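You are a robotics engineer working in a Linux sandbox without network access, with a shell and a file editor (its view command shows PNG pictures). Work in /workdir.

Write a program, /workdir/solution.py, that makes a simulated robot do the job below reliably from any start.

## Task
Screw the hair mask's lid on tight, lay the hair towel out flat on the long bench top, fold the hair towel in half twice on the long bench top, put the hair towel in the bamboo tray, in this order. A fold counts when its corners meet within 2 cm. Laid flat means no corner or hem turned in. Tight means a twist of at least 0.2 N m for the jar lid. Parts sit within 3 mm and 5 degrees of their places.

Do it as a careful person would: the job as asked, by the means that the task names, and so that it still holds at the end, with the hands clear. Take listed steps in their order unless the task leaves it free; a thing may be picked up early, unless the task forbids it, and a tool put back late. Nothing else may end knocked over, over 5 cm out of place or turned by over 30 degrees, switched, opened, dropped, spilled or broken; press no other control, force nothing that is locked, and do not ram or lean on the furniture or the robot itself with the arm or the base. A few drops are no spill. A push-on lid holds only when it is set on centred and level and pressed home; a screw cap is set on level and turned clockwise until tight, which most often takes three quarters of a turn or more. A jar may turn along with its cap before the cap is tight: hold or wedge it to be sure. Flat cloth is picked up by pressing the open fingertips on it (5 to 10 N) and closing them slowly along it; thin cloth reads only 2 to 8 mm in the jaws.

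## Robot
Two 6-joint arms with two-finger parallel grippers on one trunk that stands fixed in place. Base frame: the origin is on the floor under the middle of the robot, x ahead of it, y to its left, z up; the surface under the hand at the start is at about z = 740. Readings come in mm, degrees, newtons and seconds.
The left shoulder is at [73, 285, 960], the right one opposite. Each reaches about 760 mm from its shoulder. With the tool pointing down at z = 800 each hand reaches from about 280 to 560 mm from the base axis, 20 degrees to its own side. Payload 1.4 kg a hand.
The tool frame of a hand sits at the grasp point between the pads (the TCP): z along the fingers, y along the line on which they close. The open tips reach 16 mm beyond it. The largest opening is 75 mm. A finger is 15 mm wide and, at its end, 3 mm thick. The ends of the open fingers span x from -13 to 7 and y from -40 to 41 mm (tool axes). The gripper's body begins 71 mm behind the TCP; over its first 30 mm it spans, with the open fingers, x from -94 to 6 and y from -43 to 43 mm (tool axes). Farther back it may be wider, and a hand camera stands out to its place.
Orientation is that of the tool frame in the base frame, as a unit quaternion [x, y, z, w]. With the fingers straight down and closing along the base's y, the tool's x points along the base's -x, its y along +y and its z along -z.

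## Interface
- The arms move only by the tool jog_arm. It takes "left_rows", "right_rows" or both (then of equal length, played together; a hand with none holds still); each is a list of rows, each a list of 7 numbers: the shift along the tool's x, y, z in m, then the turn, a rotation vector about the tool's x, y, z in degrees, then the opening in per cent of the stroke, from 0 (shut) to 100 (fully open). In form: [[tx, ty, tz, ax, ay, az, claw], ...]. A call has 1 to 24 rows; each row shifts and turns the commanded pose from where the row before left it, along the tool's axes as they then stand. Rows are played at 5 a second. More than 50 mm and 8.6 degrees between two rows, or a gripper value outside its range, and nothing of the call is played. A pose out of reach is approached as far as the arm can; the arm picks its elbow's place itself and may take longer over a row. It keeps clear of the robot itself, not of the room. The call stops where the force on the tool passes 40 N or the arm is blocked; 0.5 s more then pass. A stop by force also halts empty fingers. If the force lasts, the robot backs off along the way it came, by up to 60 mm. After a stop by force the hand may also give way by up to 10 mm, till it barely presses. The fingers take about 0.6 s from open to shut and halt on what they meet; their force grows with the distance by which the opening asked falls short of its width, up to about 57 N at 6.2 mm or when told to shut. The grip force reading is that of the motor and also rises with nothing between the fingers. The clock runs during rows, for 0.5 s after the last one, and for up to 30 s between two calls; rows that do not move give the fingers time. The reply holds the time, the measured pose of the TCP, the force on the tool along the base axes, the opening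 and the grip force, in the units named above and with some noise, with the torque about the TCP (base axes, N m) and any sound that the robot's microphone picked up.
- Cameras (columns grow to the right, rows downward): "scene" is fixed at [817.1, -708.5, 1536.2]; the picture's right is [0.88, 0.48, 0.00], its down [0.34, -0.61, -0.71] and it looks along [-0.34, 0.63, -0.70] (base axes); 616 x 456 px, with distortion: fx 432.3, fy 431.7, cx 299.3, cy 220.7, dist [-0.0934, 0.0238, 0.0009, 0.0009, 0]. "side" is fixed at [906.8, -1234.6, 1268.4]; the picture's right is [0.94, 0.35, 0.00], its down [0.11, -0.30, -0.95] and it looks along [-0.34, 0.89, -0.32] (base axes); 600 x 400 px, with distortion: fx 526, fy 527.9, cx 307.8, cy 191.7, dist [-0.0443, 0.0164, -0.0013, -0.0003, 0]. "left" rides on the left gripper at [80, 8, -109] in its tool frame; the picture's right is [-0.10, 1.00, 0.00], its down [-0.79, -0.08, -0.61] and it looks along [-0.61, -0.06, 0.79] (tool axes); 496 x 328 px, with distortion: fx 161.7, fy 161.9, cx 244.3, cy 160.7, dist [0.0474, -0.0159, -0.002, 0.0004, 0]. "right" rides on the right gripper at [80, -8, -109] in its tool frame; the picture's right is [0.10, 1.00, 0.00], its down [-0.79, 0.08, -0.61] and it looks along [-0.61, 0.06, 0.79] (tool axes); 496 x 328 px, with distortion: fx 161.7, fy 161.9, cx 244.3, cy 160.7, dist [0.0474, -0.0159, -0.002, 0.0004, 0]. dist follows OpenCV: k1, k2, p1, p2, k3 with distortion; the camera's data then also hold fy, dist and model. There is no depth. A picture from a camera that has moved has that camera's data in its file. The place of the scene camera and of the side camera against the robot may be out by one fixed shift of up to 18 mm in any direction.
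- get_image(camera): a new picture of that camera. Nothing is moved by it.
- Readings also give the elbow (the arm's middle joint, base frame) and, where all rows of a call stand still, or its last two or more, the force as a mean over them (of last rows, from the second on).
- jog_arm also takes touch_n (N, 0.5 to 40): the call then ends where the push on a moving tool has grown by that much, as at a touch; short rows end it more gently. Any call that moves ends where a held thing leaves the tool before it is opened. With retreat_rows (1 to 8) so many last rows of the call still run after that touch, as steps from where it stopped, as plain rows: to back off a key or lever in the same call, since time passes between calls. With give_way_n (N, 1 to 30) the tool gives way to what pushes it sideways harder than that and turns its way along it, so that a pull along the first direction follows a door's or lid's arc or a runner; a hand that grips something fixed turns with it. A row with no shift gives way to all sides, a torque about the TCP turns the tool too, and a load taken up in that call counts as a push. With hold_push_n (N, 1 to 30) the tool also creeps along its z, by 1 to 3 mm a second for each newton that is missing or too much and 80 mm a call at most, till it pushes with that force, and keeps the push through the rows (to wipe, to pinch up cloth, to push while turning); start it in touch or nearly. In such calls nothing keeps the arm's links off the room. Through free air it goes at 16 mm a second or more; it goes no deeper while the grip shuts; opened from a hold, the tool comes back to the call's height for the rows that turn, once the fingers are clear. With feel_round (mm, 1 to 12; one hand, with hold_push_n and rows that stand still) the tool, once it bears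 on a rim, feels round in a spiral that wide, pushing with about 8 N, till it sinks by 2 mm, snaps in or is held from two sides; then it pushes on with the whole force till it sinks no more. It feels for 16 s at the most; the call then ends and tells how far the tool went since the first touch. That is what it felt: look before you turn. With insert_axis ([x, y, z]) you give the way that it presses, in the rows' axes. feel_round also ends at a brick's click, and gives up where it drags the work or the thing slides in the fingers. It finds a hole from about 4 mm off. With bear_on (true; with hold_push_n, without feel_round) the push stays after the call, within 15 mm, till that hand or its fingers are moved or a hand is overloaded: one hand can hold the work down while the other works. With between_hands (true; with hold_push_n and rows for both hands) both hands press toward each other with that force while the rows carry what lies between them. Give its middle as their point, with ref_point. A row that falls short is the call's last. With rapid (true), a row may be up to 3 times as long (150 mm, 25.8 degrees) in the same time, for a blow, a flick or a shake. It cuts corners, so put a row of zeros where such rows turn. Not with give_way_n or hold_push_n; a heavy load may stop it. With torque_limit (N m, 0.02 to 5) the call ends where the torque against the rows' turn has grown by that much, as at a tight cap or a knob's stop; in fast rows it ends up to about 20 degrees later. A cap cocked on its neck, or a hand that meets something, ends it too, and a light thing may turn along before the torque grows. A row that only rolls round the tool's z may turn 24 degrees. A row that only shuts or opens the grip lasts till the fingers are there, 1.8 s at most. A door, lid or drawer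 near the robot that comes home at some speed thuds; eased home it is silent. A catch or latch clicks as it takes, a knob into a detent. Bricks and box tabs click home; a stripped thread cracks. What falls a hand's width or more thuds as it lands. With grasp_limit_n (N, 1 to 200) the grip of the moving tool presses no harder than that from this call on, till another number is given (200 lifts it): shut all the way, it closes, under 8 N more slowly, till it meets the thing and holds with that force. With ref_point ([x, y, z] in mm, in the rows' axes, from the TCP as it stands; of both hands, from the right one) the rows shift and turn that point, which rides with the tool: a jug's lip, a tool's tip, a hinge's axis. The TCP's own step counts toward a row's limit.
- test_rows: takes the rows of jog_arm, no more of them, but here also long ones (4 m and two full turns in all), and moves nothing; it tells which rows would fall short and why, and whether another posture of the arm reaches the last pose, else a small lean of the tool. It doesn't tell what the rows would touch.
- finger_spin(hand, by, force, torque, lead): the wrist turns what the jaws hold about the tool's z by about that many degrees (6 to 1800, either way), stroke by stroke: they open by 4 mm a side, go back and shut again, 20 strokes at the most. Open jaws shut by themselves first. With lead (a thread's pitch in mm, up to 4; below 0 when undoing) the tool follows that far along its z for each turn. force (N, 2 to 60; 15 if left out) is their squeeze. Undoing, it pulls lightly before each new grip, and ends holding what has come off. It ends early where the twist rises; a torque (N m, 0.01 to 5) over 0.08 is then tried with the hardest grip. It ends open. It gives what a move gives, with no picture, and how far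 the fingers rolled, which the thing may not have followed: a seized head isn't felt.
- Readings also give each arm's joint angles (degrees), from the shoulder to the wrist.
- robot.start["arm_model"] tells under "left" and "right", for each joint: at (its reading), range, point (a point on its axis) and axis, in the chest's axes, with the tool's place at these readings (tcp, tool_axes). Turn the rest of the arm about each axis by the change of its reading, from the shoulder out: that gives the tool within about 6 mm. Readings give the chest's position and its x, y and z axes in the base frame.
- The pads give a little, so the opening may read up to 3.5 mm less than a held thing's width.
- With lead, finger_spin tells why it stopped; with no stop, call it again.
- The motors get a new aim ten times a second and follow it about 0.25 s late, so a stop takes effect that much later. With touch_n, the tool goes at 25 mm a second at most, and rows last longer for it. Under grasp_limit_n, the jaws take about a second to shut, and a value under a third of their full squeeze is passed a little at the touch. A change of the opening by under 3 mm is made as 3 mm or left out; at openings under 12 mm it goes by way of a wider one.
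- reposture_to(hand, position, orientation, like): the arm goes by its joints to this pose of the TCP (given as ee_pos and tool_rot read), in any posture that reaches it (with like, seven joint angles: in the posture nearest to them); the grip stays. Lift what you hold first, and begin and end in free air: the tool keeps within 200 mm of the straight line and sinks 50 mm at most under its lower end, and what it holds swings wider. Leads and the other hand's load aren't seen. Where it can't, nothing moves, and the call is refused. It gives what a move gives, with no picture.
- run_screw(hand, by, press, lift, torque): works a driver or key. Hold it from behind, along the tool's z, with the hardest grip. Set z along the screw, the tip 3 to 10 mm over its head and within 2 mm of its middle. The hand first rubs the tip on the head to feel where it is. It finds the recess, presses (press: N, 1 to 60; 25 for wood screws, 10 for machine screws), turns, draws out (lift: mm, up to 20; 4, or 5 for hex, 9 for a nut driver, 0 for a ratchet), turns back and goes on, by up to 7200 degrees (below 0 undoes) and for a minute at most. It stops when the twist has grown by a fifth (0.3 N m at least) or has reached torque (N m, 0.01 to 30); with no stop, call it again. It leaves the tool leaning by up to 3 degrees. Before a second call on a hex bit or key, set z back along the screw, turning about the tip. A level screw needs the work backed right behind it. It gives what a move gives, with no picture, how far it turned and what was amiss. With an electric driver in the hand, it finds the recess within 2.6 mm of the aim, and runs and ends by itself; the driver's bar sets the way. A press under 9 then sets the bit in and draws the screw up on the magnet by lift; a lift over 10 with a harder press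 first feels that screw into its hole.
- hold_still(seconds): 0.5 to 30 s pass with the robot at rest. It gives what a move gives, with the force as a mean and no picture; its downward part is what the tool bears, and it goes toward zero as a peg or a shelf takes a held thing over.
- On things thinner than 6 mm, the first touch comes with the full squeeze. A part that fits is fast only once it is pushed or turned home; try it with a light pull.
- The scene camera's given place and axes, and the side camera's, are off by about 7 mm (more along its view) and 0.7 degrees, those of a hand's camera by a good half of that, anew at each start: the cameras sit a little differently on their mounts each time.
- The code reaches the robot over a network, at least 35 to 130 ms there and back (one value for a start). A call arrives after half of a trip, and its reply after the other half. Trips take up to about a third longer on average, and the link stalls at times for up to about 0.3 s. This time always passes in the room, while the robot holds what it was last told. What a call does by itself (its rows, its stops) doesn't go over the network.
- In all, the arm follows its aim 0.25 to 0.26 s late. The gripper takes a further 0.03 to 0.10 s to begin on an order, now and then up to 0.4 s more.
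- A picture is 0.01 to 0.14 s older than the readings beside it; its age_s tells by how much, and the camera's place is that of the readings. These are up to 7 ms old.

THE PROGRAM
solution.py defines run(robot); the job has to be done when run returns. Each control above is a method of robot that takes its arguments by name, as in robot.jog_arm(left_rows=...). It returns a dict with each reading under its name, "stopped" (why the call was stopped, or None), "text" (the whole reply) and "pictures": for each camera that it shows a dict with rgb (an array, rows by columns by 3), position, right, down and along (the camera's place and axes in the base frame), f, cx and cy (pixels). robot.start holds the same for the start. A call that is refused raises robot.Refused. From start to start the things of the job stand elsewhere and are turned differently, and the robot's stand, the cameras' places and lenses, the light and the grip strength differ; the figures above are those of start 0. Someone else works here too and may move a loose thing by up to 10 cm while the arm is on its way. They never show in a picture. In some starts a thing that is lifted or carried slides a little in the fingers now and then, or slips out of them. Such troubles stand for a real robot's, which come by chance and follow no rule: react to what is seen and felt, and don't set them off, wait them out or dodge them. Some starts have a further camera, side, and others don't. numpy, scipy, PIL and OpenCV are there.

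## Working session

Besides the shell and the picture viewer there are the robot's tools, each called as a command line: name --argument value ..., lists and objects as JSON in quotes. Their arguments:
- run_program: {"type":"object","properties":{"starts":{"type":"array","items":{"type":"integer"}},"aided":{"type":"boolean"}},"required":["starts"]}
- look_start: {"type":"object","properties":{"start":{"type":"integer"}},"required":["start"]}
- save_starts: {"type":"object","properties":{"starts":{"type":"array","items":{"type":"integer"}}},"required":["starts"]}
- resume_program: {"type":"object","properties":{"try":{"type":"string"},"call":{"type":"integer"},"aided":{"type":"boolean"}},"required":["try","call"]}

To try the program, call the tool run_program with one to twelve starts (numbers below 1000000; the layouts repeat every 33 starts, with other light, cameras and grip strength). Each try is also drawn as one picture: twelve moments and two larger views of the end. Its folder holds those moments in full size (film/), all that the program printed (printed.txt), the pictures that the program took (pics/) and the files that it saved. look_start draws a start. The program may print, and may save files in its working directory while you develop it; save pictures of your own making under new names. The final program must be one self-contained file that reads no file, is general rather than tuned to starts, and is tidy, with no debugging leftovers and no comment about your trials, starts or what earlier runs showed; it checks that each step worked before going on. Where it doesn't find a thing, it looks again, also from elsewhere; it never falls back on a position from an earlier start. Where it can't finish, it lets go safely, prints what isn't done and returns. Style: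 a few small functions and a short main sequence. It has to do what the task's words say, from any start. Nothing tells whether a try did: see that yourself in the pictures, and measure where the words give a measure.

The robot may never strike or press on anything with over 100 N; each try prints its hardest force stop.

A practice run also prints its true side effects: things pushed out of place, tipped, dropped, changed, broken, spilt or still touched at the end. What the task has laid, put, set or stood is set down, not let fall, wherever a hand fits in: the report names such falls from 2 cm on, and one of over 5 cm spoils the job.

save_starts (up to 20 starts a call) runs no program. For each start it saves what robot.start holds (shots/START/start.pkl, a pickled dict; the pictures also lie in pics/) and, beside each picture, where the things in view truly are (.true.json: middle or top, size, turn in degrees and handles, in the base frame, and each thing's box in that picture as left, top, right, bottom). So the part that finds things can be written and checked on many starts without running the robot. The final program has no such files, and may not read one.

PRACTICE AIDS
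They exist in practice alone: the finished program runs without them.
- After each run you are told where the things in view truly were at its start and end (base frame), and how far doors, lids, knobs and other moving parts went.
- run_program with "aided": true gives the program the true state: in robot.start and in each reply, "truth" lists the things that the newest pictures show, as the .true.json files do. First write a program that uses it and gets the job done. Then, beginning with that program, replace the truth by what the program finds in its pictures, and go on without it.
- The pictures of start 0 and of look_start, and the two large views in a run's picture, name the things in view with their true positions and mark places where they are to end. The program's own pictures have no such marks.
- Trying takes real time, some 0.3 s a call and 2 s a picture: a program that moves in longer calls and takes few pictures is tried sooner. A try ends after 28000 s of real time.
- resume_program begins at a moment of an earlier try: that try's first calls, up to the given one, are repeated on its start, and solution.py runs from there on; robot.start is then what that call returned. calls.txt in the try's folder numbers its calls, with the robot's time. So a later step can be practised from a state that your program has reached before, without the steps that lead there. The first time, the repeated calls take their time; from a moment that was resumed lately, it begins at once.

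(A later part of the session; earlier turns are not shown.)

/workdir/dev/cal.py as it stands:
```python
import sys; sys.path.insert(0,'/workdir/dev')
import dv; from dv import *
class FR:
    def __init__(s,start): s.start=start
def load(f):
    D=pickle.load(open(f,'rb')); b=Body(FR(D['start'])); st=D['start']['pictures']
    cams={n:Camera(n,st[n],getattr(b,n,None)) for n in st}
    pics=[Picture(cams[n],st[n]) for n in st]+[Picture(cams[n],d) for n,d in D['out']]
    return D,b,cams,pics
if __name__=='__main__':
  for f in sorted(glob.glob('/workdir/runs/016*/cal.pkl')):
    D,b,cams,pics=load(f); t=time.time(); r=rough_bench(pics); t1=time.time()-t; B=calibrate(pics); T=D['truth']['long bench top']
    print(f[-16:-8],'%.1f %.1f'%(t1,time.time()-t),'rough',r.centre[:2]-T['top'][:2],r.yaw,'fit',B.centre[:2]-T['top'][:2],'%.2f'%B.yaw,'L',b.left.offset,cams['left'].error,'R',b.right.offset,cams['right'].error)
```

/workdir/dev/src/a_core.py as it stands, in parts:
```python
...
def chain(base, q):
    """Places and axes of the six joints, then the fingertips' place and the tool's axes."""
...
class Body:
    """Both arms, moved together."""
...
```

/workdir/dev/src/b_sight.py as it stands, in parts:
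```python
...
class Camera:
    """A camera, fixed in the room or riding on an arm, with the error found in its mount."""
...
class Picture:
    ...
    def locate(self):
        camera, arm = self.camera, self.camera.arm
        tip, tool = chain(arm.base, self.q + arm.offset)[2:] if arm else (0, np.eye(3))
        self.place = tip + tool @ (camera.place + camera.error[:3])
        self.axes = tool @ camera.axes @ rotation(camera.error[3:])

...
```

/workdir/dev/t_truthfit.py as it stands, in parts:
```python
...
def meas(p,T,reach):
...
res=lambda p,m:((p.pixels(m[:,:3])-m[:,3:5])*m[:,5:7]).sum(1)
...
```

```bash
cd /workdir; cat > /tmp/t.py <<'E'
import sys,json; sys.path.insert(0,'/workdir/dev')
from t_truthfit import *
np.set_printoptions(precision=2)
def tau(a,q):
    pl,ax,tip,tool=chain(a.base,q)
    ms=[(1.0,(pl[1]+pl[2])/2,1),(1.2,(pl[2]+pl[3])/2,2),(.4,pl[4],3),(.9,pl[4]+tool@[3,0,60],5)]
    return np.array([sum(np.cross(c-pl[j],[0,0,-9.81e-3*m])@ax[j] for m,c,k in ms if k>=j) for j in range(6)])
sets=[]
for f in sorted(glob.glob('runs/016*/fit.pkl')):
  T,b,cams,pics=pickle.load(open(f,'rb'))
  for a in b.arms: sets.append((f[14:-8],T,a,cams[a.name],[p for p in pics if p.camera is cams[a.name]]))
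for f in sorted(glob.glob('runs/006*/cal.pkl')):
  D=pickle.load(open(f,'rb')); T={t['name']:t for t in D['start']['truth']+D['truth']}; b=Body(FR(D['start']))
  for a in b.arms:
    cam=Camera(a.name,D['start']['pictures'][a.name],a); sets.append(('o'+f[14:-8],T,a,cam,[Picture(cam,l['pic']) for l in D['log'] if l['h']==a.name]))
X=[]
EX=np.r_[1,1.5,1.5,.01,.2,.2,.5]
for name,T,a,cam,ps in sets:
    for p in ps: p.q0,p.f0,p.m0,p.d0,p.tau=p.q.copy(),p.focal.copy(),p.middle.copy(),p.dist.copy(),tau(a,p.q)
    def assume(x):
        a.offset=x[:6]*JOINT_DOUBT; cam.error=x[6:12]*HAND_CAMERA_DOUBT; e=x[12:]*EX
        for p in ps: p.focal=p.f0*(1+e[0]/100); p.middle=p.m0+e[1:3]; p.dist=p.d0+[e[3],0,0,0,0]; p.q=p.q0+p.tau*np.r_[0,e[4:7],0,0]; p.locate()
    x=np.r_[a.offset/JOINT_DOUBT,cam.error/HAND_CAMERA_DOUBT,np.zeros(7)]
    for reach in(18,10,7,4,3):
        assume(x); M=[meas(p,T,reach) for p in ps]
        def fn(x):
            assume(x); r=np.concatenate([res(p,m) for p,m in zip(ps,M)])/(reach/8); return np.r_[x,.3*r/np.sqrt(1+abs(r))]
        x=least_squares(fn,x,max_nfev=8).x
    assume(x); r=np.concatenate([res(p,m) for p,m in zip(ps,M)]); k=np.concatenate(M)[:,7]
    tips=[chain(a.base,p.q+a.offset)[2]-chain(a.base,p.q0)[2] for p in ps]
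    X.append(np.r_[a.offset,cam.error,x[12:]*EX*[1,1,1,100,1,1,1],np.mean(tips,0)])
    print(name,a.name[0],X[-1].round(1),'res %.2f'%np.median(abs(r)))
print(np.mean(X,0)); print(np.std(X,0))
E
python3 /tmp/t.py 2>&1 | grep -v -i warn; cp /tmp/t.py dev/t_extra.py
```

```text
10 l [ 0.3  1.8 -1.9  2.7  1.  -1.7 -1.2  0.2 -1.9  0.1 -0.3 -0.3  0.1  0.7 -1.3 -0.7 -0.  -0.   0.4 -2.   6.  -2.2] res 0.60
10 r [-0.8  2.4 -2.1  3.4  1.  -1.2  1.  -2.3 -3.8  0.1  0.2  0.3 -0.8 -3.  -1.7 -0.8 -0.  -0.1  0.3 -3.4 -2.2 -4.6] res 0.32
14 l [ 0.3  0.6 -0.1  0.3  0.   2.3 -0.3  2.7  0.1 -0.1  0.  -0.1 -0.5 -0.7 -1.4 -0.7  0.  -0.   0.  -0.1  0.8 -4.8] res 0.27
14 r [-0.4 -0.4  0.2  0.1  1.1  0.3  0.2  1.6  0.8 -0.2  0.1 -0.  -0.3  0.3 -0.9 -0.4  0.1 -0.1  0.1  0.3  0.6  0.4] res 0.43
17 l [ 0.  -1.3  0.8 -1.5 -0.   2.9 -0.8  0.5  1.2 -0.2 -0.2 -0.2 -0.2 -0.7 -1.2 -0.3  0.1 -0.   0.   2.6 -1.5  1.6] res 0.21
17 r [ 0.2 -1.5  1.8 -2.1 -0.6 -0.7  3.1 -0.2  3.9 -0.1 -0.2 -0.1 -0.2  0.7 -0.4 -0.1  0.1  0.  -0.1  0.3 -0.2 -2.5] res 0.40
2 l [  1.    2.3  -0.1   1.   -1.9  -2.   -0.6   1.    1.6  -0.5   0.    0.   -0.2  -0.9  -2.4  -0.7   0.   -0.1  -0.2  -2.    1.7 -12.9] res 0.31
2 r [-0.6 -0.1 -1.3  1.2  1.  -0.7  1.2  0.6 -0.9 -0.   0.  -0.  -1.   0.1 -1.  -0.2  0.1 -0.   0.1  1.1 -0.6  3.6] res 0.41
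20 l [ -0.2   0.2   2.6  -3.2   0.8  -1.5  -1.5   0.2   2.7  -0.7   0.5   0.4  -0.7  -2.6  -2.   -0.8   0.   -0.1  -0.3   2.9   1.  -11.5] res 0.27
20 r [  1.4   3.6  -0.9   1.3  -3.5   1.1  -1.    1.2  -0.6  -0.1   0.2   0.1   0.1   0.6  -2.8  -0.   -0.   -0.1   0.1  -0.6  -2.3 -15.7] res 0.51
26 l [-1.1 -3.3  2.7 -4.3  2.1 -2.  -1.1  0.9  1.7 -0.3  0.1  0.   0.4 -1.1  0.1  0.   0.1  0.2 -0.2  2.4 -0.7  0.7] res 0.34
26 r [-0.2 -3.1  0.8 -1.3  1.   3.4 -1.3  1.6  1.7 -0.4 -0.2 -0.2 -0.4 -0.2 -1.1 -0.2  0.1  0.1  0.1  0.5  0.1  7.6] res 0.27
6 l [ -0.6   2.6   1.1  -0.1   2.    3.1  -2.   -0.1   1.2  -0.3  -0.2  -0.2   0.2  -1.1  -1.8  -1.1  -0.   -0.1  -0.   -2.1   1.1 -16.8] res 0.32
6 r [-1.2  0.8  0.2  2.3  2.5  1.6 -1.4  1.6  1.1 -0.5 -0.1 -0.1 -0.3 -0.1 -1.1 -0.4  0.1 -0.1  0.1 -8.4 -0.5 -8.9] res 0.46
7 l [ 0.1 -1.9  0.6 -0.9 -0.2 -1.7 -2.4  0.7  0.8 -0.4  0.1  0.   0.1 -0.3 -1.3 -0.1  0.1  0.1  0.  -0.5  0.6  2.3] res 0.26
7 r [ 0.3  1.8  0.4  0.1 -1.2 -0.7 -1.3  3.2  0.9 -0.5  0.3  0.1 -0.9 -0.4 -1.8 -0.4 -0.  -0.2 -0.   0.3 -1.6 -9.2] res 0.51
o0 l [ 0.3  0.2 -1.5  1.8 -0.1 -1.2  0.6  1.1  0.8 -0.2  0.2  0.1  0.6 -1.3 -1.3 -0.7  0.   0.   0.8 -2.1  2.6  2.7] res 0.44
o0 r [ 0.2 -0.4 -0.6  0.2 -0.9  0.4  4.4  2.8 -4.3  0.  -0.3 -0.3  1.   0.6  0.3 -0.3  0.1  0.1  0.5 -0.2 -2.1  0.6] res 0.38
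o11 l [-0.2 -0.4 -1.3  0.4  1.9 -4.5 -1.6  0.4 -1.3 -0.6  0.   0.   0.3  1.4 -1.3 -0.9  0.   0.3  0.2  1.2  7.5  0.8] res 0.64
o11 r [-0.3 -0.5  0.9 -0.  -0.5  0.6 -0.2 -1.4 -5.9 -0.6 -0.2 -0.1  0.1 -1.5 -0.5 -0.2  0.  -0.   0.7 -2.6 -5.5 -3. ] res 0.41
o18 l [ 0.4  0.  -2.2  1.4 -1.2 -1.  -4.1 -1.4  3.4 -0.6  0.2  0.2  1.3 -2.   0.4 -0.4  0.   0.2  0.6 -1.6  0.1  2.6] res 0.49
o18 r [-0.3  2.6 -5.   5.2 -0.7 -1.8 -0.5 -1.3 -3.2 -0.7 -0.   0.1  1.3  0.2  0.4 -0.5 -0.   0.3  0.9 -7.1 -4.3  1.4] res 0.43
o3 l [-0.1  0.2 -3.8  4.3  0.6 -2.2  1.9  2.1 -2.  -0.2  0.5  0.4  1.  -0.6  0.6 -0.7  0.   0.3  0.9 -7.6  3.7  7.6] res 0.35
o3 r [-1.  -0.8 -0.9  0.4  2.2  0.4  3.5 -3.2 -0.4 -0.5 -0.1  0.1  0.6  0.  -0.4 -0.5  0.1  0.2  0.4 -1.2  0.1  2.4] res 0.37
[-0.12  0.23 -0.39  0.52  0.26 -0.29 -0.22  0.52 -0.09 -0.31  0.03  0.    0.07 -0.5  -0.99 -0.46  0.04  0.03  0.22 -1.25  0.18 -2.41]
[0.61 1.75 1.79 2.14 1.43 1.91 1.92 1.55 2.4  0.25 0.22 0.19 0.65 1.06 0.89 0.3  0.05 0.13 0.34 2.93 2.8  6.7 ]
```

```bash
cd /workdir; cat dev/lidfit.py | head -40; python3 - <<'E'
import pickle
D=pickle.load(open('runs/009_start3/cal.pkl','rb')); print(D['out'][3]['lid'],D['out'][3]['q'],D['out'][3]['pic'].keys(),D['out'][3]['pic'].get('age_s'))
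E
```

```text
import sys; sys.path.insert(0,'/workdir/dev')
from dv import *
np.set_printoptions(precision=2)
base=Arm('right').base
def tau(q):
    P,A,tip,R=chain(base,q)
    ms=[(1.0,(P[1]+P[2])/2,1),(1.2,(P[2]+P[3])/2,2),(.4,P[4],3),(.9,P[4]+R@[3,0,60],5)]
    return np.array([sum(np.cross(c-P[j],[0,0,-9.81e-3*m])@A[j] for m,c,k in ms if k>=j) for j in range(6)])
for f in sorted(glob.glob('runs/009*/cal.pkl')):
    D=pickle.load(open(f,'rb'))['out']; D=[d for d in D if d['lid']['centre'][2]>780]
    if len(D)<20: print(f,len(D)); continue
    Q=np.array([d['q'] for d in D]); P=np.array([d['lid']['centre'] for d in D]); T=np.array([tau(q) for q in Q]); TI=np.array([d['lid']['tilt'] for d in D])
    S=np.sign(np.vstack([np.zeros(6),np.diff(Q,axis=0)]))
    for name,use in [('none',[0,0,0,0]),('off',[1,0,0,0]),('off+flex',[1,1,0,0]),('off+flex+sgn',[1,1,1,0]),('off+flex+dir',[1,1,0,1])]:
        def res(x):
            o=[];t=[]
            for q,ta,s,p in zip(Q,T,S,P):
                _,_,tip,R=chain(base,q+use[0]*x[3:9]+use[1]*x[9:15]*ta+use[2]*x[15:21]*np.tanh(ta/.08)+use[3]*x[15:21]*s); o.append(tip+R@x[:3]-p)
                t.append(np.degrees(np.arccos(-(R@rotation([*x[21:23],0]))[2,2])))
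            return np.r_[np.ravel(o),(np.array(t)-TI)*1.0,x[3:]/3]
        r=least_squares(res,np.zeros(23)+.01); e=r.fun[:3*len(D)].reshape(-1,3)
        print(f[9:16],name.ljust(13),'rms',e.std(0),'%.2f'%r.fun[3*len(D):4*len(D)].std(),'g',r.x[:3].round(1),'off',r.x[3:9],'flex',r.x[10:14],'play',r.x[15:21] if use[2]+use[3] else '')
{'name': 'jar lid', 'centre': [418.0, -601.0, 921.0], 'size': [58.0, 58.0, 14.0], 'yaw': -75.0, 'tilt': 29, 'foot_top_z': [895.0, 947.0]} [-42.79158457  24.69427861  88.70944049  37.1774663    4.5925443
 -12.44619863] dict_keys(['position', 'right', 'down', 'along', 'f', 'cx', 'cy', 'fy', 'dist', 'model', 'age_s', 'rgb']) 0.097
```

```bash
cd /workdir; cat >> dev/lidfit.py <<'E'
        if name=='off+flex+sgn':
            x=r.x; dq=[x[3:9]+x[9:15]*ta+x[15:21]*np.tanh(ta/.08) for ta in T]; E=np.array([chain(base,q+d)[2]-chain(base,q)[2] for q,d in zip(Q,dq)]); print('     tip err mean',E.mean(0),'std',E.std(0),'tau std',T.std(0),'mean',T.mean(0))
E
python3 dev/lidfit.py | cut -c1-230
```

```text
start11 none          rms [1.31 2.11 1.47] 0.49 g [ 1.1 -0.7 -5.1] off [0. 0. 0. 0. 0. 0.] flex [0. 0. 0. 0.] play 
start11 off           rms [1.09 1.71 1.01] 0.33 g [-0.1 -0.5 -7.3] off [ 0.07  0.53 -0.23  0.44  0.   -0.  ] flex [0. 0. 0. 0.] play 
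start11 off+flex      rms [0.87 1.81 0.75] 0.32 g [ 0.1 -0.5 -5.6] off [ 0.08  0.58 -1.13  0.67 -0.03 -0.  ] flex [-0.02  0.13  0.48  0.7 ] play 
start11 off+flex+sgn  rms [0.78 1.8  0.75] 0.32 g [ 0.1 -0.5 -5.9] off [ 0.09  0.34 -0.6   0.62 -0.04 -0.  ] flex [-0.03  0.14  0.1   0.33] play [ 0.    0.34 -0.6   0.22  0.01  2.04]
     tip err mean [-1.01  0.62 -1.54] std [0.78 0.58 1.17] tau std [0.   2.13 0.32 0.4  0.07 0.01] mean [ 0.    7.55  4.92  0.38 -0.    0.  ]
start11 off+flex+dir  rms [0.77 1.32 0.72] 0.32 g [-0.4 -0.6 -5.4] off [ 0.15  0.52 -1.03  0.92 -0.05 -0.  ] flex [-0.01  0.09  0.12  1.78] play [-0.21  0.03  0.08 -0.11 -0.04  0.29]
start24 none          rms [2.59 4.42 3.18] 1.65 g [ 3.   1.4 -4.5] off [0. 0. 0. 0. 0. 0.] flex [0. 0. 0. 0.] play 
start24 off           rms [2.   3.78 2.39] 0.64 g [ 2.   1.5 -7.3] off [-0.88  1.28 -1.16  1.37  2.   -0.  ] flex [ 0.  0.  0. -0.] play 
start24 off+flex      rms [1.68 4.07 1.  ] 0.59 g [ 2.1  1.7 -5.4] off [-0.85  2.53 -3.92  2.12  1.87 -0.  ] flex [-0.13  0.38  0.71 -0.24] play 
start24 off+flex+sgn  rms [1.65 4.06 0.99] 0.59 g [ 2.2  1.7 -5.6] off [-0.84  1.3  -2.01  2.09  1.86 -0.  ] flex [-0.13  0.4   0.37 -1.45] play [-0.    1.3  -2.01  0.18  0.11  2.89]
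     tip err mean [-0.82  0.09 -2.14] std [1.46 1.22 2.95] tau std [0.   2.13 0.32 0.4  0.07 0.01] mean [ 0.    7.55  4.92  0.38 -0.    0.  ]
start24 off+flex+dir  rms [1.55 3.34 0.89] 0.56 g [ 1.1  1.7 -5.8] off [-0.7   2.42 -3.71  2.11  1.73  0.  ] flex [-0.11  0.36  0.6  -0.88] play [-0.44 -0.02  0.05  0.04 -0.31 -0.11]
runs/009_start29/cal.pkl 19
start3/ none          rms [1.28 1.7  1.39] 1.41 g [-0.6  0.5 -6.3] off [0. 0. 0. 0. 0. 0.] flex [0. 0. 0. 0.] play 
start3/ off           rms [1.04 0.91 0.64] 0.41 g [-0.6  0.2 -7.6] off [-1.04  0.05  0.37 -0.42  2.38 -0.  ] flex [ 0.  0. -0. -0.] play 
start3/ off+flex      rms [0.91 0.96 0.64] 0.39 g [-0.5  0.2 -6. ] off [-1.04 -0.34  0.   -0.39  2.35 -0.  ] flex [0.02 0.07 0.32 1.11] play 
start3/ off+flex+sgn  rms [0.88 0.94 0.64] 0.40 g [-0.5  0.2 -6.1] off [-1.03 -0.17 -0.01 -0.41  2.35 -0.  ] flex [ 0.02  0.08  0.15 -1.21] play [-0.   -0.17 -0.01  0.11  0.27  0.94]
     tip err mean [-0.27  0.19 -0.18] std [0.99 1.42 1.37] tau std [0.   2.12 0.32 0.4  0.07 0.01] mean [ 0.    7.56  4.92  0.38 -0.    0.  ]
start3/ off+flex+dir  rms [0.82 0.84 0.62] 0.40 g [-0.8  0.3 -6.3] off [-1.01 -0.44  0.04 -0.52  2.32  0.  ] flex [0.03 0.08 0.49 1.4 ] play [-0.08 -0.06 -0.05  0.08 -0.    0.36]
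```

```bash
cd /workdir; ls; ls dev dev/src runs | head -150; wc -l dev/src/*.py dev/*.py; cat solution.py
```

```text
dev
pics
runs
sheet.py
shots
solution.py
start0
dev:
__pycache__
cal.py
cam.py
dv.py
fit0.py
fit1.py
lg.sh
lib0.py
lidfit.py
ms.py
ps.py
src
stiff.py
t_extra.py
t_truthfit.py
tips.py
tw.py

dev/src:
a_core.py
b_sight.py

runs:
003_start0
004_start0
005_start0
006_start0
006_start11
006_start18
006_start3
007_start11
007_start22
007_start3
008_start16
008_start2
009_start11
009_start24
009_start29
009_start3
010_start0
010_start1
010_start21
010_start5
011_start0
011_start21
011_start23
011_start24
011_start5
011_start7
012_start1
012_start19
012_start24
012_start28
013_start1
013_start15
013_start24
013_start28
014_start1
014_start15
014_start24
014_start28
015_start1
016_start10
016_start14
016_start17
016_start2
016_start20
016_start26
016_start6
016_start7
  282 dev/src/a_core.py
  193 dev/src/b_sight.py
   13 dev/cal.py
   30 dev/cam.py
   28 dev/dv.py
   70 dev/fit0.py
   60 dev/fit1.py
   97 dev/lib0.py
   24 dev/lidfit.py
   20 dev/ms.py
   13 dev/ps.py
   23 dev/stiff.py
   33 dev/t_extra.py
   46 dev/t_truthfit.py
   14 dev/tips.py
   79 dev/tw.py
 1025 total
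import sys; sys.path.insert(0,'/workdir/dev')
from tw import *
SURVEY=[(300,310,215,0,0),(430,330,200,3,0),(400,430,170,0,75),(430,170,170,0,-75),(600,160,130,45,0),(400,160,220,6,20),(560,330,300,60,-40)]
def run(robot):
    S=Spy(robot); b=Body(S); out=[]
    for x,y,h,pitch,roll in SURVEY:
        b.move({a:(P(x,y*a.sign,740+h),a.posed(P(x,y*a.sign,740+h),pitch,0,roll*a.sign)) for a in b.arms},speed=240)
        for a in b.arms: out.append((a.name,S.get_image(camera=a.name)['pictures'][a.name]))
    out.append(('scene',S.get_image(camera='scene')['pictures']['scene']))
    pickle.dump(dict(out=out,truth=S.truth,start=robot.start),open('cal.pkl','wb'))
```

```bash
cd /workdir; cat dev/src/a_core.py
```

```text
"""Screw the hair mask's lid on, lay the towel flat, fold it twice and put it in the tray.

Lengths are in mm and angles in degrees, in the robot's base frame.
"""
import itertools

import cv2
import numpy as np
from scipy.ndimage import map_coordinates
from scipy.optimize import least_squares
from scipy.spatial.transform import Rotation

BENCH_Z = 740.0
UP = np.array([0.0, 0.0, 1.0])


class Trouble(Exception):
    """A step cannot be carried out."""


# ------------------------------------------------------------------ geometry

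def turn(axis, degrees):
    """Rotation matrix about the x (0), y (1) or z (2) axis."""
    c, s = np.cos(np.radians(degrees)), np.sin(np.radians(degrees))
    i, j = (axis + 1) % 3, (axis + 2) % 3
    m = np.eye(3)
    m[i, i], m[i, j], m[j, i], m[j, j] = c, -s, s, c
    return m


def rotation(vector):
    return Rotation.from_rotvec(vector, degrees=True).as_matrix()


def rotation_vector(matrix):
    return Rotation.from_matrix(matrix).as_rotvec(degrees=True)


def norm(v):
    return np.linalg.norm(v, axis=-1)


def unit(v):
    return v / np.maximum(norm(v), 1e-9)[..., None]


def bearing(v):
    return np.degrees(np.arctan2(v[1], v[0]))


def heading(degrees):
    return turn(2, degrees)[:, 0]


def wrap(degrees, period=360):
    return (degrees + period / 2) % period - period / 2


def at(point, height):
    """The point at this height over the bench."""
    return np.array([point[0], point[1], BENCH_Z + height])


def flat(v):
    return np.array([v[0], v[1], 0.0])


# ---------------------------------------------------------------- kinematics

DOWN = np.diag([-1.0, 1.0, -1.0])
SHOULDER, UPPER_ARM, FOREARM, WRIST, ELBOW_BEND = 20.0, 264.0, 252.3, 73.9, 13.76
TOOL = np.array([44.0, 0.0, 166.4])
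TIP = np.array([-3.0, 0.0, 16.0])
LOW = np.array([-140, -85, 24, -86, -84, -115])
HIGH = np.array([140, 112, 168, 86, 84, 115])
STIFFNESS = np.array([80, 80, 80, 10, 10, 10])
FRICTION = np.array([0.2, 0.55, 0.35, 0.25, 0.1, 0.33])


def wrist_turn(pitch, side, roll):
    return turn(1, -pitch) @ turn(0, side) @ turn(2, roll) @ DOWN


def chain(base, q):
    """Places and axes of the six joints, then the fingertips' place and the tool's axes."""
    plane = turn(2, q[0])
    shoulder = base + plane[:, 0] * SHOULDER
    elbow = shoulder + plane @ turn(1, q[1])[:, 2] * UPPER_ARM
    wrist = elbow + plane @ turn(1, q[1] + q[2] - ELBOW_BEND)[:, 2] * FOREARM
    link = plane @ turn(1, q[1] + q[2] + q[3] - 180)
    centre = wrist - link[:, 2] * WRIST
    tool = link @ wrist_turn(0, q[4], q[5])
    places = np.array([base, shoulder, elbow, wrist, centre, centre])
    axes = np.array([UP, plane[:, 1], plane[:, 1], plane[:, 1], link[:, 0], -tool[:, 2]])
    return places, axes, centre + tool @ (TOOL + TIP), tool


def inverse(base, tip, tool):
    """Joint angles that put the fingertips there; beyond the reach the elbow is straight."""
    centre = tip - tool @ (TOOL + TIP) - base
    swing = bearing(centre)
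    local = turn(2, -swing) @ tool
    side = np.degrees(np.arcsin(np.clip(local[1, 2], -1, 1)))
    pitch = np.degrees(np.arctan2(local[0, 2], -local[2, 2]))
    roll = bearing(wrist_turn(pitch, side, 0).T @ local @ [1, 0, 0] * [1, -1, 0])
    out = norm(centre[:2]) - SHOULDER - WRIST * np.sin(np.radians(pitch))
    up = centre[2] + WRIST * np.cos(np.radians(pitch))
    cosine = (out ** 2 + up ** 2 - UPPER_ARM ** 2 - FOREARM ** 2) / (2 * UPPER_ARM * FOREARM)
    bend = np.arccos(np.clip(cosine, -1, 1))
    lean = np.degrees(np.arctan2(out, up)
                      - np.arctan2(FOREARM * np.sin(bend), UPPER_ARM + FOREARM * np.cos(bend)))
    elbow = np.degrees(bend) + ELBOW_BEND
    return np.array([swing, lean, elbow, 180 - pitch - lean - elbow, side, roll])


def leeway(q):
    """Degrees to the nearest joint limit."""
    return min((q - LOW).min(), (HIGH - q).min())


class Arm:
    """One arm. Its poses are those of the point between the fingertips, as they truly are."""

    def __init__(self, name):
        self.name = name
        self.sign = 1 if name == 'left' else -1
        self.base = np.array([60.0, 300.0 * self.sign, 960.0])
        self.offset = np.zeros(6)
        self.grip = 75.0

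    def read(self, reply):
        tool = Rotation.from_quat(reply[self.name + '_tool_rot']).as_matrix()
        self.read_pose = np.array(reply[self.name + '_ee_pos']), tool
        self.q = inverse(self.base, self.read_pose[0] + tool @ TIP, tool) + self.offset
        self.tip, self.tool = chain(self.base, self.q)[2:]
        self.gap = reply[self.name + '_finger_gap']
        self.force = np.array(reply[self.name + '_contact_force'])
        self.torque = np.array(reply[self.name + '_wrist_torque'])

    def rest(self):
        """Take the measured pose as the commanded one."""
        self.sent, self.aim, self.trim = self.read_pose, self.q, np.zeros(6)

    def goal(self):
        return chain(self.base, self.aim)[2:]

    def posed(self, tip, pitch, side=0.0, roll=0.0):
        """The tool's axes for wrist angles given against the arm's own plane."""
        wrist = wrist_turn(pitch, side, roll)
        way = (tip - self.base)[:2]
        skew = np.clip((wrist @ (TOOL + TIP))[1] / norm(way), -1, 1)
        return turn(2, bearing(way) - np.degrees(np.arcsin(skew))) @ wrist

    def line(self, start, end, shares):
        """Joint angles along the straight line between two postures."""
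        tips = [chain(self.base, q)[2] for q in (start, end)]
        wrists = [np.array([180 - q[1:4].sum(), q[4], q[5]]) for q in (start, end)]
        path = []
        for share in shares:
            tip = tips[0] + share * (tips[1] - tips[0])
            wrist = wrists[0] + share * (wrists[1] - wrists[0])
            for extra in range(0, 60, 2):
                q = inverse(self.base, tip, self.posed(tip, *(wrist + [extra, 0, 0])))
                if leeway(q) > min(0, leeway(start), leeway(end)) - 0.5:
                    break
            else:
                q = start + share * (end - start)
            path.append(q)
        return path

    def pushing(self, q, force):
        """How far the soft joints must be told beyond q to push with this force."""
        places, axes, tip, _ = chain(self.base, q)
        torques = np.cross(axes, (tip - places) / 1000) @ force
        return np.degrees(torques / STIFFNESS)

    def row(self, q, grip):
        """The row that takes the commanded pose to these joint angles."""
        tip, tool = chain(self.base, np.clip(q - self.offset, LOW - 2, HIGH + 2))[2:]
        place, (last_place, last_tool) = tip - tool @ TIP, self.sent
        shift, spin = last_tool.T @ (place - last_place), rotation_vector(last_tool.T @ tool)
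        shift, spin = shift / max(1, norm(shift) / 49.5), spin / max(1, norm(spin) / 8.5)
        self.sent = last_place + last_tool @ shift, last_tool @ rotation(spin)
        return [*map(float, shift / 1000), *map(float, spin), float(np.clip(grip / 0.75, 0, 100))]


# -------------------------------------------------------------------- motion

class Body:
    """Both arms, moved together."""

    def __init__(self, robot):
        self.robot = robot
        self.left, self.right = self.arms = Arm('left'), Arm('right')
        self.update(robot.start)
        for arm in self.arms:
            arm.rest()
            arm.grip = arm.gap if arm.gap > 15 else 0.0

    def other(self, arm):
        return self.left if arm is self.right else self.right

    def update(self, reply):
        self.reply = reply
        for arm in self.arms:
            arm.read(reply)

    def play(self, paths, **options):
        """Run lists of (joint angles, opening), one for each arm. True if nothing stopped it."""
        for first in range(0, len(next(iter(paths.values()))), 24):
            rows = {arm.name + '_rows': [arm.row(*step) for step in path[first:first + 24]]
                    for arm, path in paths.items()}
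            self.update(self.robot.jog_arm(**rows, **options))
            if self.reply['stopped']:
                for arm in paths:
                    arm.rest()
                return False
        return True

    def move(self, routes, speed=200.0, smooth=False, **options):
        """Take each arm along its route: a pose (tip, tool or None), or a list of poses."""
        legs = {}
        for arm, route in routes.items():
            stops = [arm.aim]
            for tip, tool in route if isinstance(route, list) else [route]:
                tool = chain(arm.base, stops[-1])[3] if tool is None else tool
                stops.append(inverse(arm.base, tip, tool))
                if leeway(stops[-1]) < -3:
                    raise Trouble('the %s hand cannot reach %s' % (arm.name, tip.round()))
            legs[arm] = list(zip(stops, stops[1:]))
        lengths = np.max([[self.rows_needed(arm, *leg, speed) for leg in legs[arm]]
                          for arm in legs], axis=0) + 1e-6
        count = int(np.ceil(lengths.sum() * (1.5 if smooth else 1)))
        times = np.arange(1, count + 1) / count
        if smooth:
            times = times ** 2 * (3 - 2 * times)
        progress = np.interp(times * lengths.sum(), np.r_[0, lengths.cumsum()],
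                             np.arange(len(lengths) + 1))
        paths = {}
        for arm in legs:
            paths[arm] = []
            for along in progress:
                leg = min(int(along), len(lengths) - 1)
                q = arm.line(*legs[arm][leg], [along - leg])[0]
                moving = abs(q - arm.aim) > 0.03
                arm.trim = np.where(moving, FRICTION * np.sign(q - arm.aim), arm.trim)
                arm.aim = q
                paths[arm].append((q + arm.trim, arm.grip))
        return self.play(paths, **options)

    @staticmethod
    def rows_needed(arm, start, end, speed):
        poses = [chain(arm.base, q)[2:] for q in arm.line(start, end, np.linspace(0, 1, 5))]
        spin = max(norm(rotation_vector(a[1].T @ b[1])) for a, b in zip(poses, poses[1:]))
        return max(norm(poses[-1][0] - poses[0][0]) / (speed / 5), 4 * spin / 7.5)

    def settle(self, arms, within=1.5):
        """Creep on against the joints' friction till the readings agree with the aim."""
        for _ in range(4):
            late = [arm for arm in arms if norm(arm.goal()[0] - arm.tip) > within]
            if not late:
                return
            for arm in late:
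                miss = arm.aim - arm.q
                held = arm.trim + miss
                loose = FRICTION * np.sign(miss) * 0.8
                fresh = np.where(held * miss > loose * miss, held, loose)
                arm.trim = np.clip(np.where(abs(miss) > 0.08, fresh, arm.trim), -1.5, 1.5)
            self.play({arm: [(arm.aim + arm.trim, arm.grip)] for arm in late})

    def set_grip(self, openings, rows=1, push=0.0, **options):
        """Open or shut the fingers over so many rows, pushing down with this force."""
        paths = {}
        for arm, opening in openings.items():
            q = arm.aim + arm.trim + arm.pushing(arm.aim, -push * UP)
            paths[arm] = [(q, g) for g in np.linspace(arm.grip, opening, rows + 1)[1:]]
            arm.grip = opening
        return self.play(paths, **options)

    def wait(self, seconds):
        self.update(self.robot.hold_still(seconds=seconds))
```

```bash
cd /workdir; cat dev/src/b_sight.py; cat dev/dv.py; cat dev/cal.py
```

```text
# ------------------------------------------------------------------- cameras

class Camera:
    """A camera, fixed in the room or riding on an arm, with the error found in its mount."""

    def __init__(self, name, data, arm=None):
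        self.name, self.arm, self.error = name, arm, np.zeros(6)
        self.place, self.axes = given_pose(data)
        if arm:
            tcp, tool = arm.read_pose
            self.place, self.axes = tool.T @ (self.place - tcp) - TIP, tool.T @ self.axes


def given_pose(data):
    return np.array(data['position']), np.array([data['right'], data['down'], data['along']]).T


class Picture:
    def __init__(self, camera, data):
        self.camera = camera
        self.rgb = np.asarray(data['rgb'], np.float32)
        self.focal = np.array([data['f'], data.get('fy', data['f'])])
        self.middle = np.array([data['cx'], data['cy']])
        self.dist = np.array(data.get('dist', np.zeros(5)), float)
        if camera.arm:
            place, axes = given_pose(data)
            tool = axes @ camera.axes.T
            self.q = inverse(camera.arm.base, place - tool @ camera.place, tool)
        self.locate()

    def locate(self):
        camera, arm = self.camera, self.camera.arm
        tip, tool = chain(arm.base, self.q + arm.offset)[2:] if arm else (0, np.eye(3))
        self.place = tip + tool @ (camera.place + camera.error[:3])
        self.axes = tool @ camera.axes @ rotation(camera.error[3:])

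    def distorted(self, xy):
        k1, k2, p1, p2 = self.dist[:4]
        square = (xy ** 2).sum(-1, keepdims=True)
        return (xy * (1 + k1 * square + k2 * square ** 2) + [p2, p1] * (square + 2 * xy ** 2)
                + 2 * np.array([p1, p2]) * xy.prod(-1, keepdims=True))

    def pixels(self, points):
        """Where points show; those out of view come far outside the picture."""
        local = (points - self.place) @ self.axes
        xy = local[..., :2] / np.maximum(local[..., 2:], 0.1 * norm(local)[..., None])
        return np.where(norm(xy)[..., None] < 1.85, self.distorted(xy) * self.focal, -1e4) + self.middle

    def local_rays(self, pixels):
        xy = seen = (pixels - self.middle) / self.focal
        for _ in range(6):
            xy = xy + seen - self.distorted(xy)
        return unit(np.concatenate([xy, np.ones_like(xy[..., :1])], -1))

    def rays(self, pixels):
        return self.local_rays(pixels) @ self.axes.T

    def on_level(self, pixels, height):
        rays = self.rays(pixels)
        return self.place + rays * (BENCH_Z + height - self.place[2]) / np.minimum(rays[..., 2:], -1e-3)

    def colours(self, pixels):
        """The colours at these pixels, NaN outside the picture."""
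        rows, columns = pixels[..., 1], pixels[..., 0]
        return np.stack([map_coordinates(plane, [rows, columns], order=1, cval=np.nan)
                         for plane in self.rgb.transpose(2, 0, 1)], -1)

    def edges(self, points, outward, feature, reach):
        """Near each point, the pixel where the feature falls most steeply, going outward.

        Returns these pixels, the outward directions in the picture and how far it falls.
        """
        pixels = self.pixels(points)
        along = unit(self.pixels(points + np.cross(UP, outward)) - pixels)
        normal = along[:, ::-1] * [1, -1]
        normal *= np.sign((normal * (self.pixels(points + outward) - pixels)).sum(1))[:, None]
        steps = np.arange(-reach - 1.5, reach + 1.6, 0.5)
        line = pixels[:, None] + steps[:, None] * normal[:, None]
        profile = feature(sum(self.colours(line + k * along[:, None]) for k in (-1, 0, 1)) / 3)
        fall = np.nan_to_num(profile[:, :-4] - profile[:, 4:])
        best = fall[:, 1:-1].argmax(1)
        before, peak, after = (fall[np.arange(len(best)), best + k] for k in range(3))
        shift = steps[best + 3] + (after - before) / np.maximum(8 * peak - 4 * (before + after), 1e-9)
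        clear = (np.maximum(before, after) <= peak) & (np.minimum(before, after) > 0)
        return pixels + shift[:, None] * normal, normal, np.where(clear, peak, 0)


def warmth(rgb):
    """Above 0 for wood, about 0 for grey, well below 0 for the towel."""
    return (rgb[..., 0] - rgb[..., 2]) / (rgb.sum(-1) + 30)


def grid(centre, half, step, height=0.0):
    """Points of a square on a level; the first index runs along x and the second along y."""
    steps = np.arange(-(half // step), half // step + 1) * step
    return at(centre, height) + np.stack(np.meshgrid(steps, steps, [0], indexing='ij'), -1)[:, :, 0]


class Box:
    """A level rectangle; its first side runs along its heading."""

    def __init__(self, centre, yaw, size, height=0.0):
        self.centre, self.yaw, self.size = at(centre, height), yaw, np.array(size, float)
        self.axes = turn(2, yaw)[:, :2]

    def point(self, local):
        return self.centre + np.asarray(local) @ self.axes.T

    def outside(self, points):
        """How far points lie outside it; below 0 inside."""
        beyond = abs((points - self.centre) @ self.axes) - self.size / 2
        return norm(np.maximum(beyond, 0)) + np.minimum(beyond.max(-1), 0)

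    def outline(self, count):
        """So many points along each side, and the outward direction at each."""
        shares = np.linspace(-1, 1, count + 2)[1:-1, None]
        sides = np.array([[1, 0], [0, 1], [-1, 0], [0, -1]])
        points = np.concatenate([side + shares * side[::-1] for side in sides]) * self.size / 2
        return self.point(points), np.repeat(sides, count, 0) @ self.axes.T


# --------------------------------------------------------------- calibration

BENCH_SIZE = 810.0, 1400.0
JOINT_DOUBT = np.array([1.5, 2.0, 2.0, 3.0, 3.0, 3.0])
HAND_CAMERA_DOUBT = np.array([2.5, 2.5, 2.5, 0.3, 0.3, 0.3])
ROOM_CAMERA_DOUBT = np.array([15.0, 15.0, 15.0, 0.6, 0.6, 0.6])


def rough_bench(pictures):
    """The rectangle of the bench's size that best covers what looks like wood."""
    points = grid([400, 100], 1600, 16)
    seen = np.array([p.colours(p.pixels(points)) for p in pictures])
    bright = np.nan_to_num(seen.mean(-1)) > 60
    wood = np.where(bright, np.clip(warmth(seen) / 0.05 - 1.3, -1, 1), 0)
    wood = (wood.sum(0) / np.maximum(bright.sum(0), 1)).astype(np.float32)
    best = -np.inf, None
    for yaw in range(-90, 90, 2):
        outside = Box([0, 0], yaw, BENCH_SIZE).outside(grid([0, 0], 900, 16))
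        kernel = -np.sign(outside) * (abs(outside) < 80)
        score = cv2.filter2D(wood, -1, kernel.astype(np.float32), borderType=cv2.BORDER_CONSTANT)
        if score.max() > best[0]:
            best = score.max(), Box(points.reshape(-1, 3)[score.argmax()], yaw, BENCH_SIZE)
    return best[1]


def bench_edges(picture, bench, reach):
    """Rays (camera axes) to the edges of the bench top, with each one's place on the outline."""
    points, outward = bench.outline(70)
    pixels, normal, fall = picture.edges(points, outward, warmth, reach)
    inner, outer = (picture.colours(pixels + k * normal) for k in (-3, 3))
    good = ((fall > 0.02) & (warmth(inner) > 0.07) & (warmth(outer) < 0.6 * warmth(inner))
            & (warmth(outer) > -0.1) & (outer.sum(-1) > 0.5 * inner.sum(-1))
            & (((points - picture.place) * outward).sum(1) > 0))
    return np.flatnonzero(good), picture.local_rays(pixels[good])


def calibrate(pictures):
    """Fit the bench, the joints' offsets and the cameras' mounts to the bench's edges."""
    cameras = list(dict.fromkeys(picture.camera for picture in pictures))
    arms = [camera.arm for camera in cameras if camera.arm]
    doubt = np.concatenate([JOINT_DOUBT] * len(arms) + [
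        HAND_CAMERA_DOUBT if camera.arm else ROOM_CAMERA_DOUBT for camera in cameras])
    rough = rough_bench(pictures)

    def assume(x):
        errors = iter((x[3:] * doubt).reshape(-1, 6))
        for arm in arms:
            arm.offset = next(errors)
        for camera in cameras:
            camera.error = next(errors)
        for picture in pictures:
            picture.locate()
        return Box(rough.centre[:2] + 10 * x[:2], rough.yaw + x[2], BENCH_SIZE)

    def misfit(x, found, slack):
        points, outward = assume(x).outline(70)
        misses = [x[3:]]
        for picture, (index, rays) in zip(pictures, found):
            planes = unit(np.cross(points[index] - picture.place, np.cross(UP, outward[index])))
            miss = (planes @ picture.axes * rays).sum(1) * picture.focal[0] / slack
            misses.append(EDGE_WEIGHT * miss / np.sqrt(1 + abs(miss)))
        return np.concatenate(misses)

    x = np.zeros(3 + len(doubt))
    for reach in (24, 14, 7, 4, 3):
        bench = assume(x)
        found = [bench_edges(picture, bench, reach) for picture in pictures]
        x = least_squares(misfit, x, args=(found, reach / 8), max_nfev=6).x
    return assume(x)
EDGE_WEIGHT=0.3
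"""development harness: loads src pieces, logs to a file, keeps truth"""
import glob,os,sys,time,pickle
for _f in sorted(glob.glob('/workdir/dev/src/*.py')):
    exec(compile(open(_f).read(),_f,'exec'))
np.set_printoptions(precision=1,suppress=True,linewidth=220)
def startno(): return int(os.getcwd().split('start')[-1].split('_')[0])
_log=[None]
def log(*a):
    if _log[0] is None: _log[0]=open('log.txt','a')
    print(*a,file=_log[0],flush=True)
class Spy:
    def __init__(s,robot):
        s.r=robot; s.start=robot.start; s.Refused=robot.Refused; s.truth={}; s.n=0; s.t=0; s.note(robot.start); s.t0=time.time()
    def note(s,r):
        for t in r.get('truth') or []: s.truth[t['name']]=t
        s.t=r.get('time_s',s.t)
        if r.get('stopped'): log('   STOP',s.n,r['stopped'][:110])
        for k in r:
            if 'sound' in k or 'short' in k or 'heard' in k: log('   NOTE',s.n,k,r[k])
        return r
    def __getattr__(s,k):
        def f(**a):
            s.n+=1; return s.note(getattr(s.r,k)(**a))
        return f
    def T(s,n): return np.array(s.truth[n]['centre'])
    def C(s): return np.array(s.truth['hair towel']['own_corners'])
    def tw(s,tag=''):
        t=s.truth['hair towel']; log('%s [%d t%.0f r%.0f]'%(tag,s.n,s.t,time.time()-s.t0),'towel',' '.join('(%d,%d,%d)'%(c[0],c[1],c[2]-740) for c in t['own_corners']),t['lies_open'],'top',t['top_z']-740)
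import sys; sys.path.insert(0,'/workdir/dev')
import dv; from dv import *
class FR:
    def __init__(s,start): s.start=start
def load(f):
    D=pickle.load(open(f,'rb')); b=Body(FR(D['start'])); st=D['start']['pictures']
    cams={n:Camera(n,st[n],getattr(b,n,None)) for n in st}
    pics=[Picture(cams[n],st[n]) for n in st]+[Picture(cams[n],d) for n,d in D['out']]
    return D,b,cams,pics
if __name__=='__main__':
  for f in sorted(glob.glob('/workdir/runs/016*/cal.pkl')):
    D,b,cams,pics=load(f); t=time.time(); r=rough_bench(pics); t1=time.time()-t; B=calibrate(pics); T=D['truth']['long bench top']
    print(f[-16:-8],'%.1f %.1f'%(t1,time.time()-t),'rough',r.centre[:2]-T['top'][:2],r.yaw,'fit',B.centre[:2]-T['top'][:2],'%.2f'%B.yaw,'L',b.left.offset,cams['left'].error,'R',b.right.offset,cams['right'].error)
```

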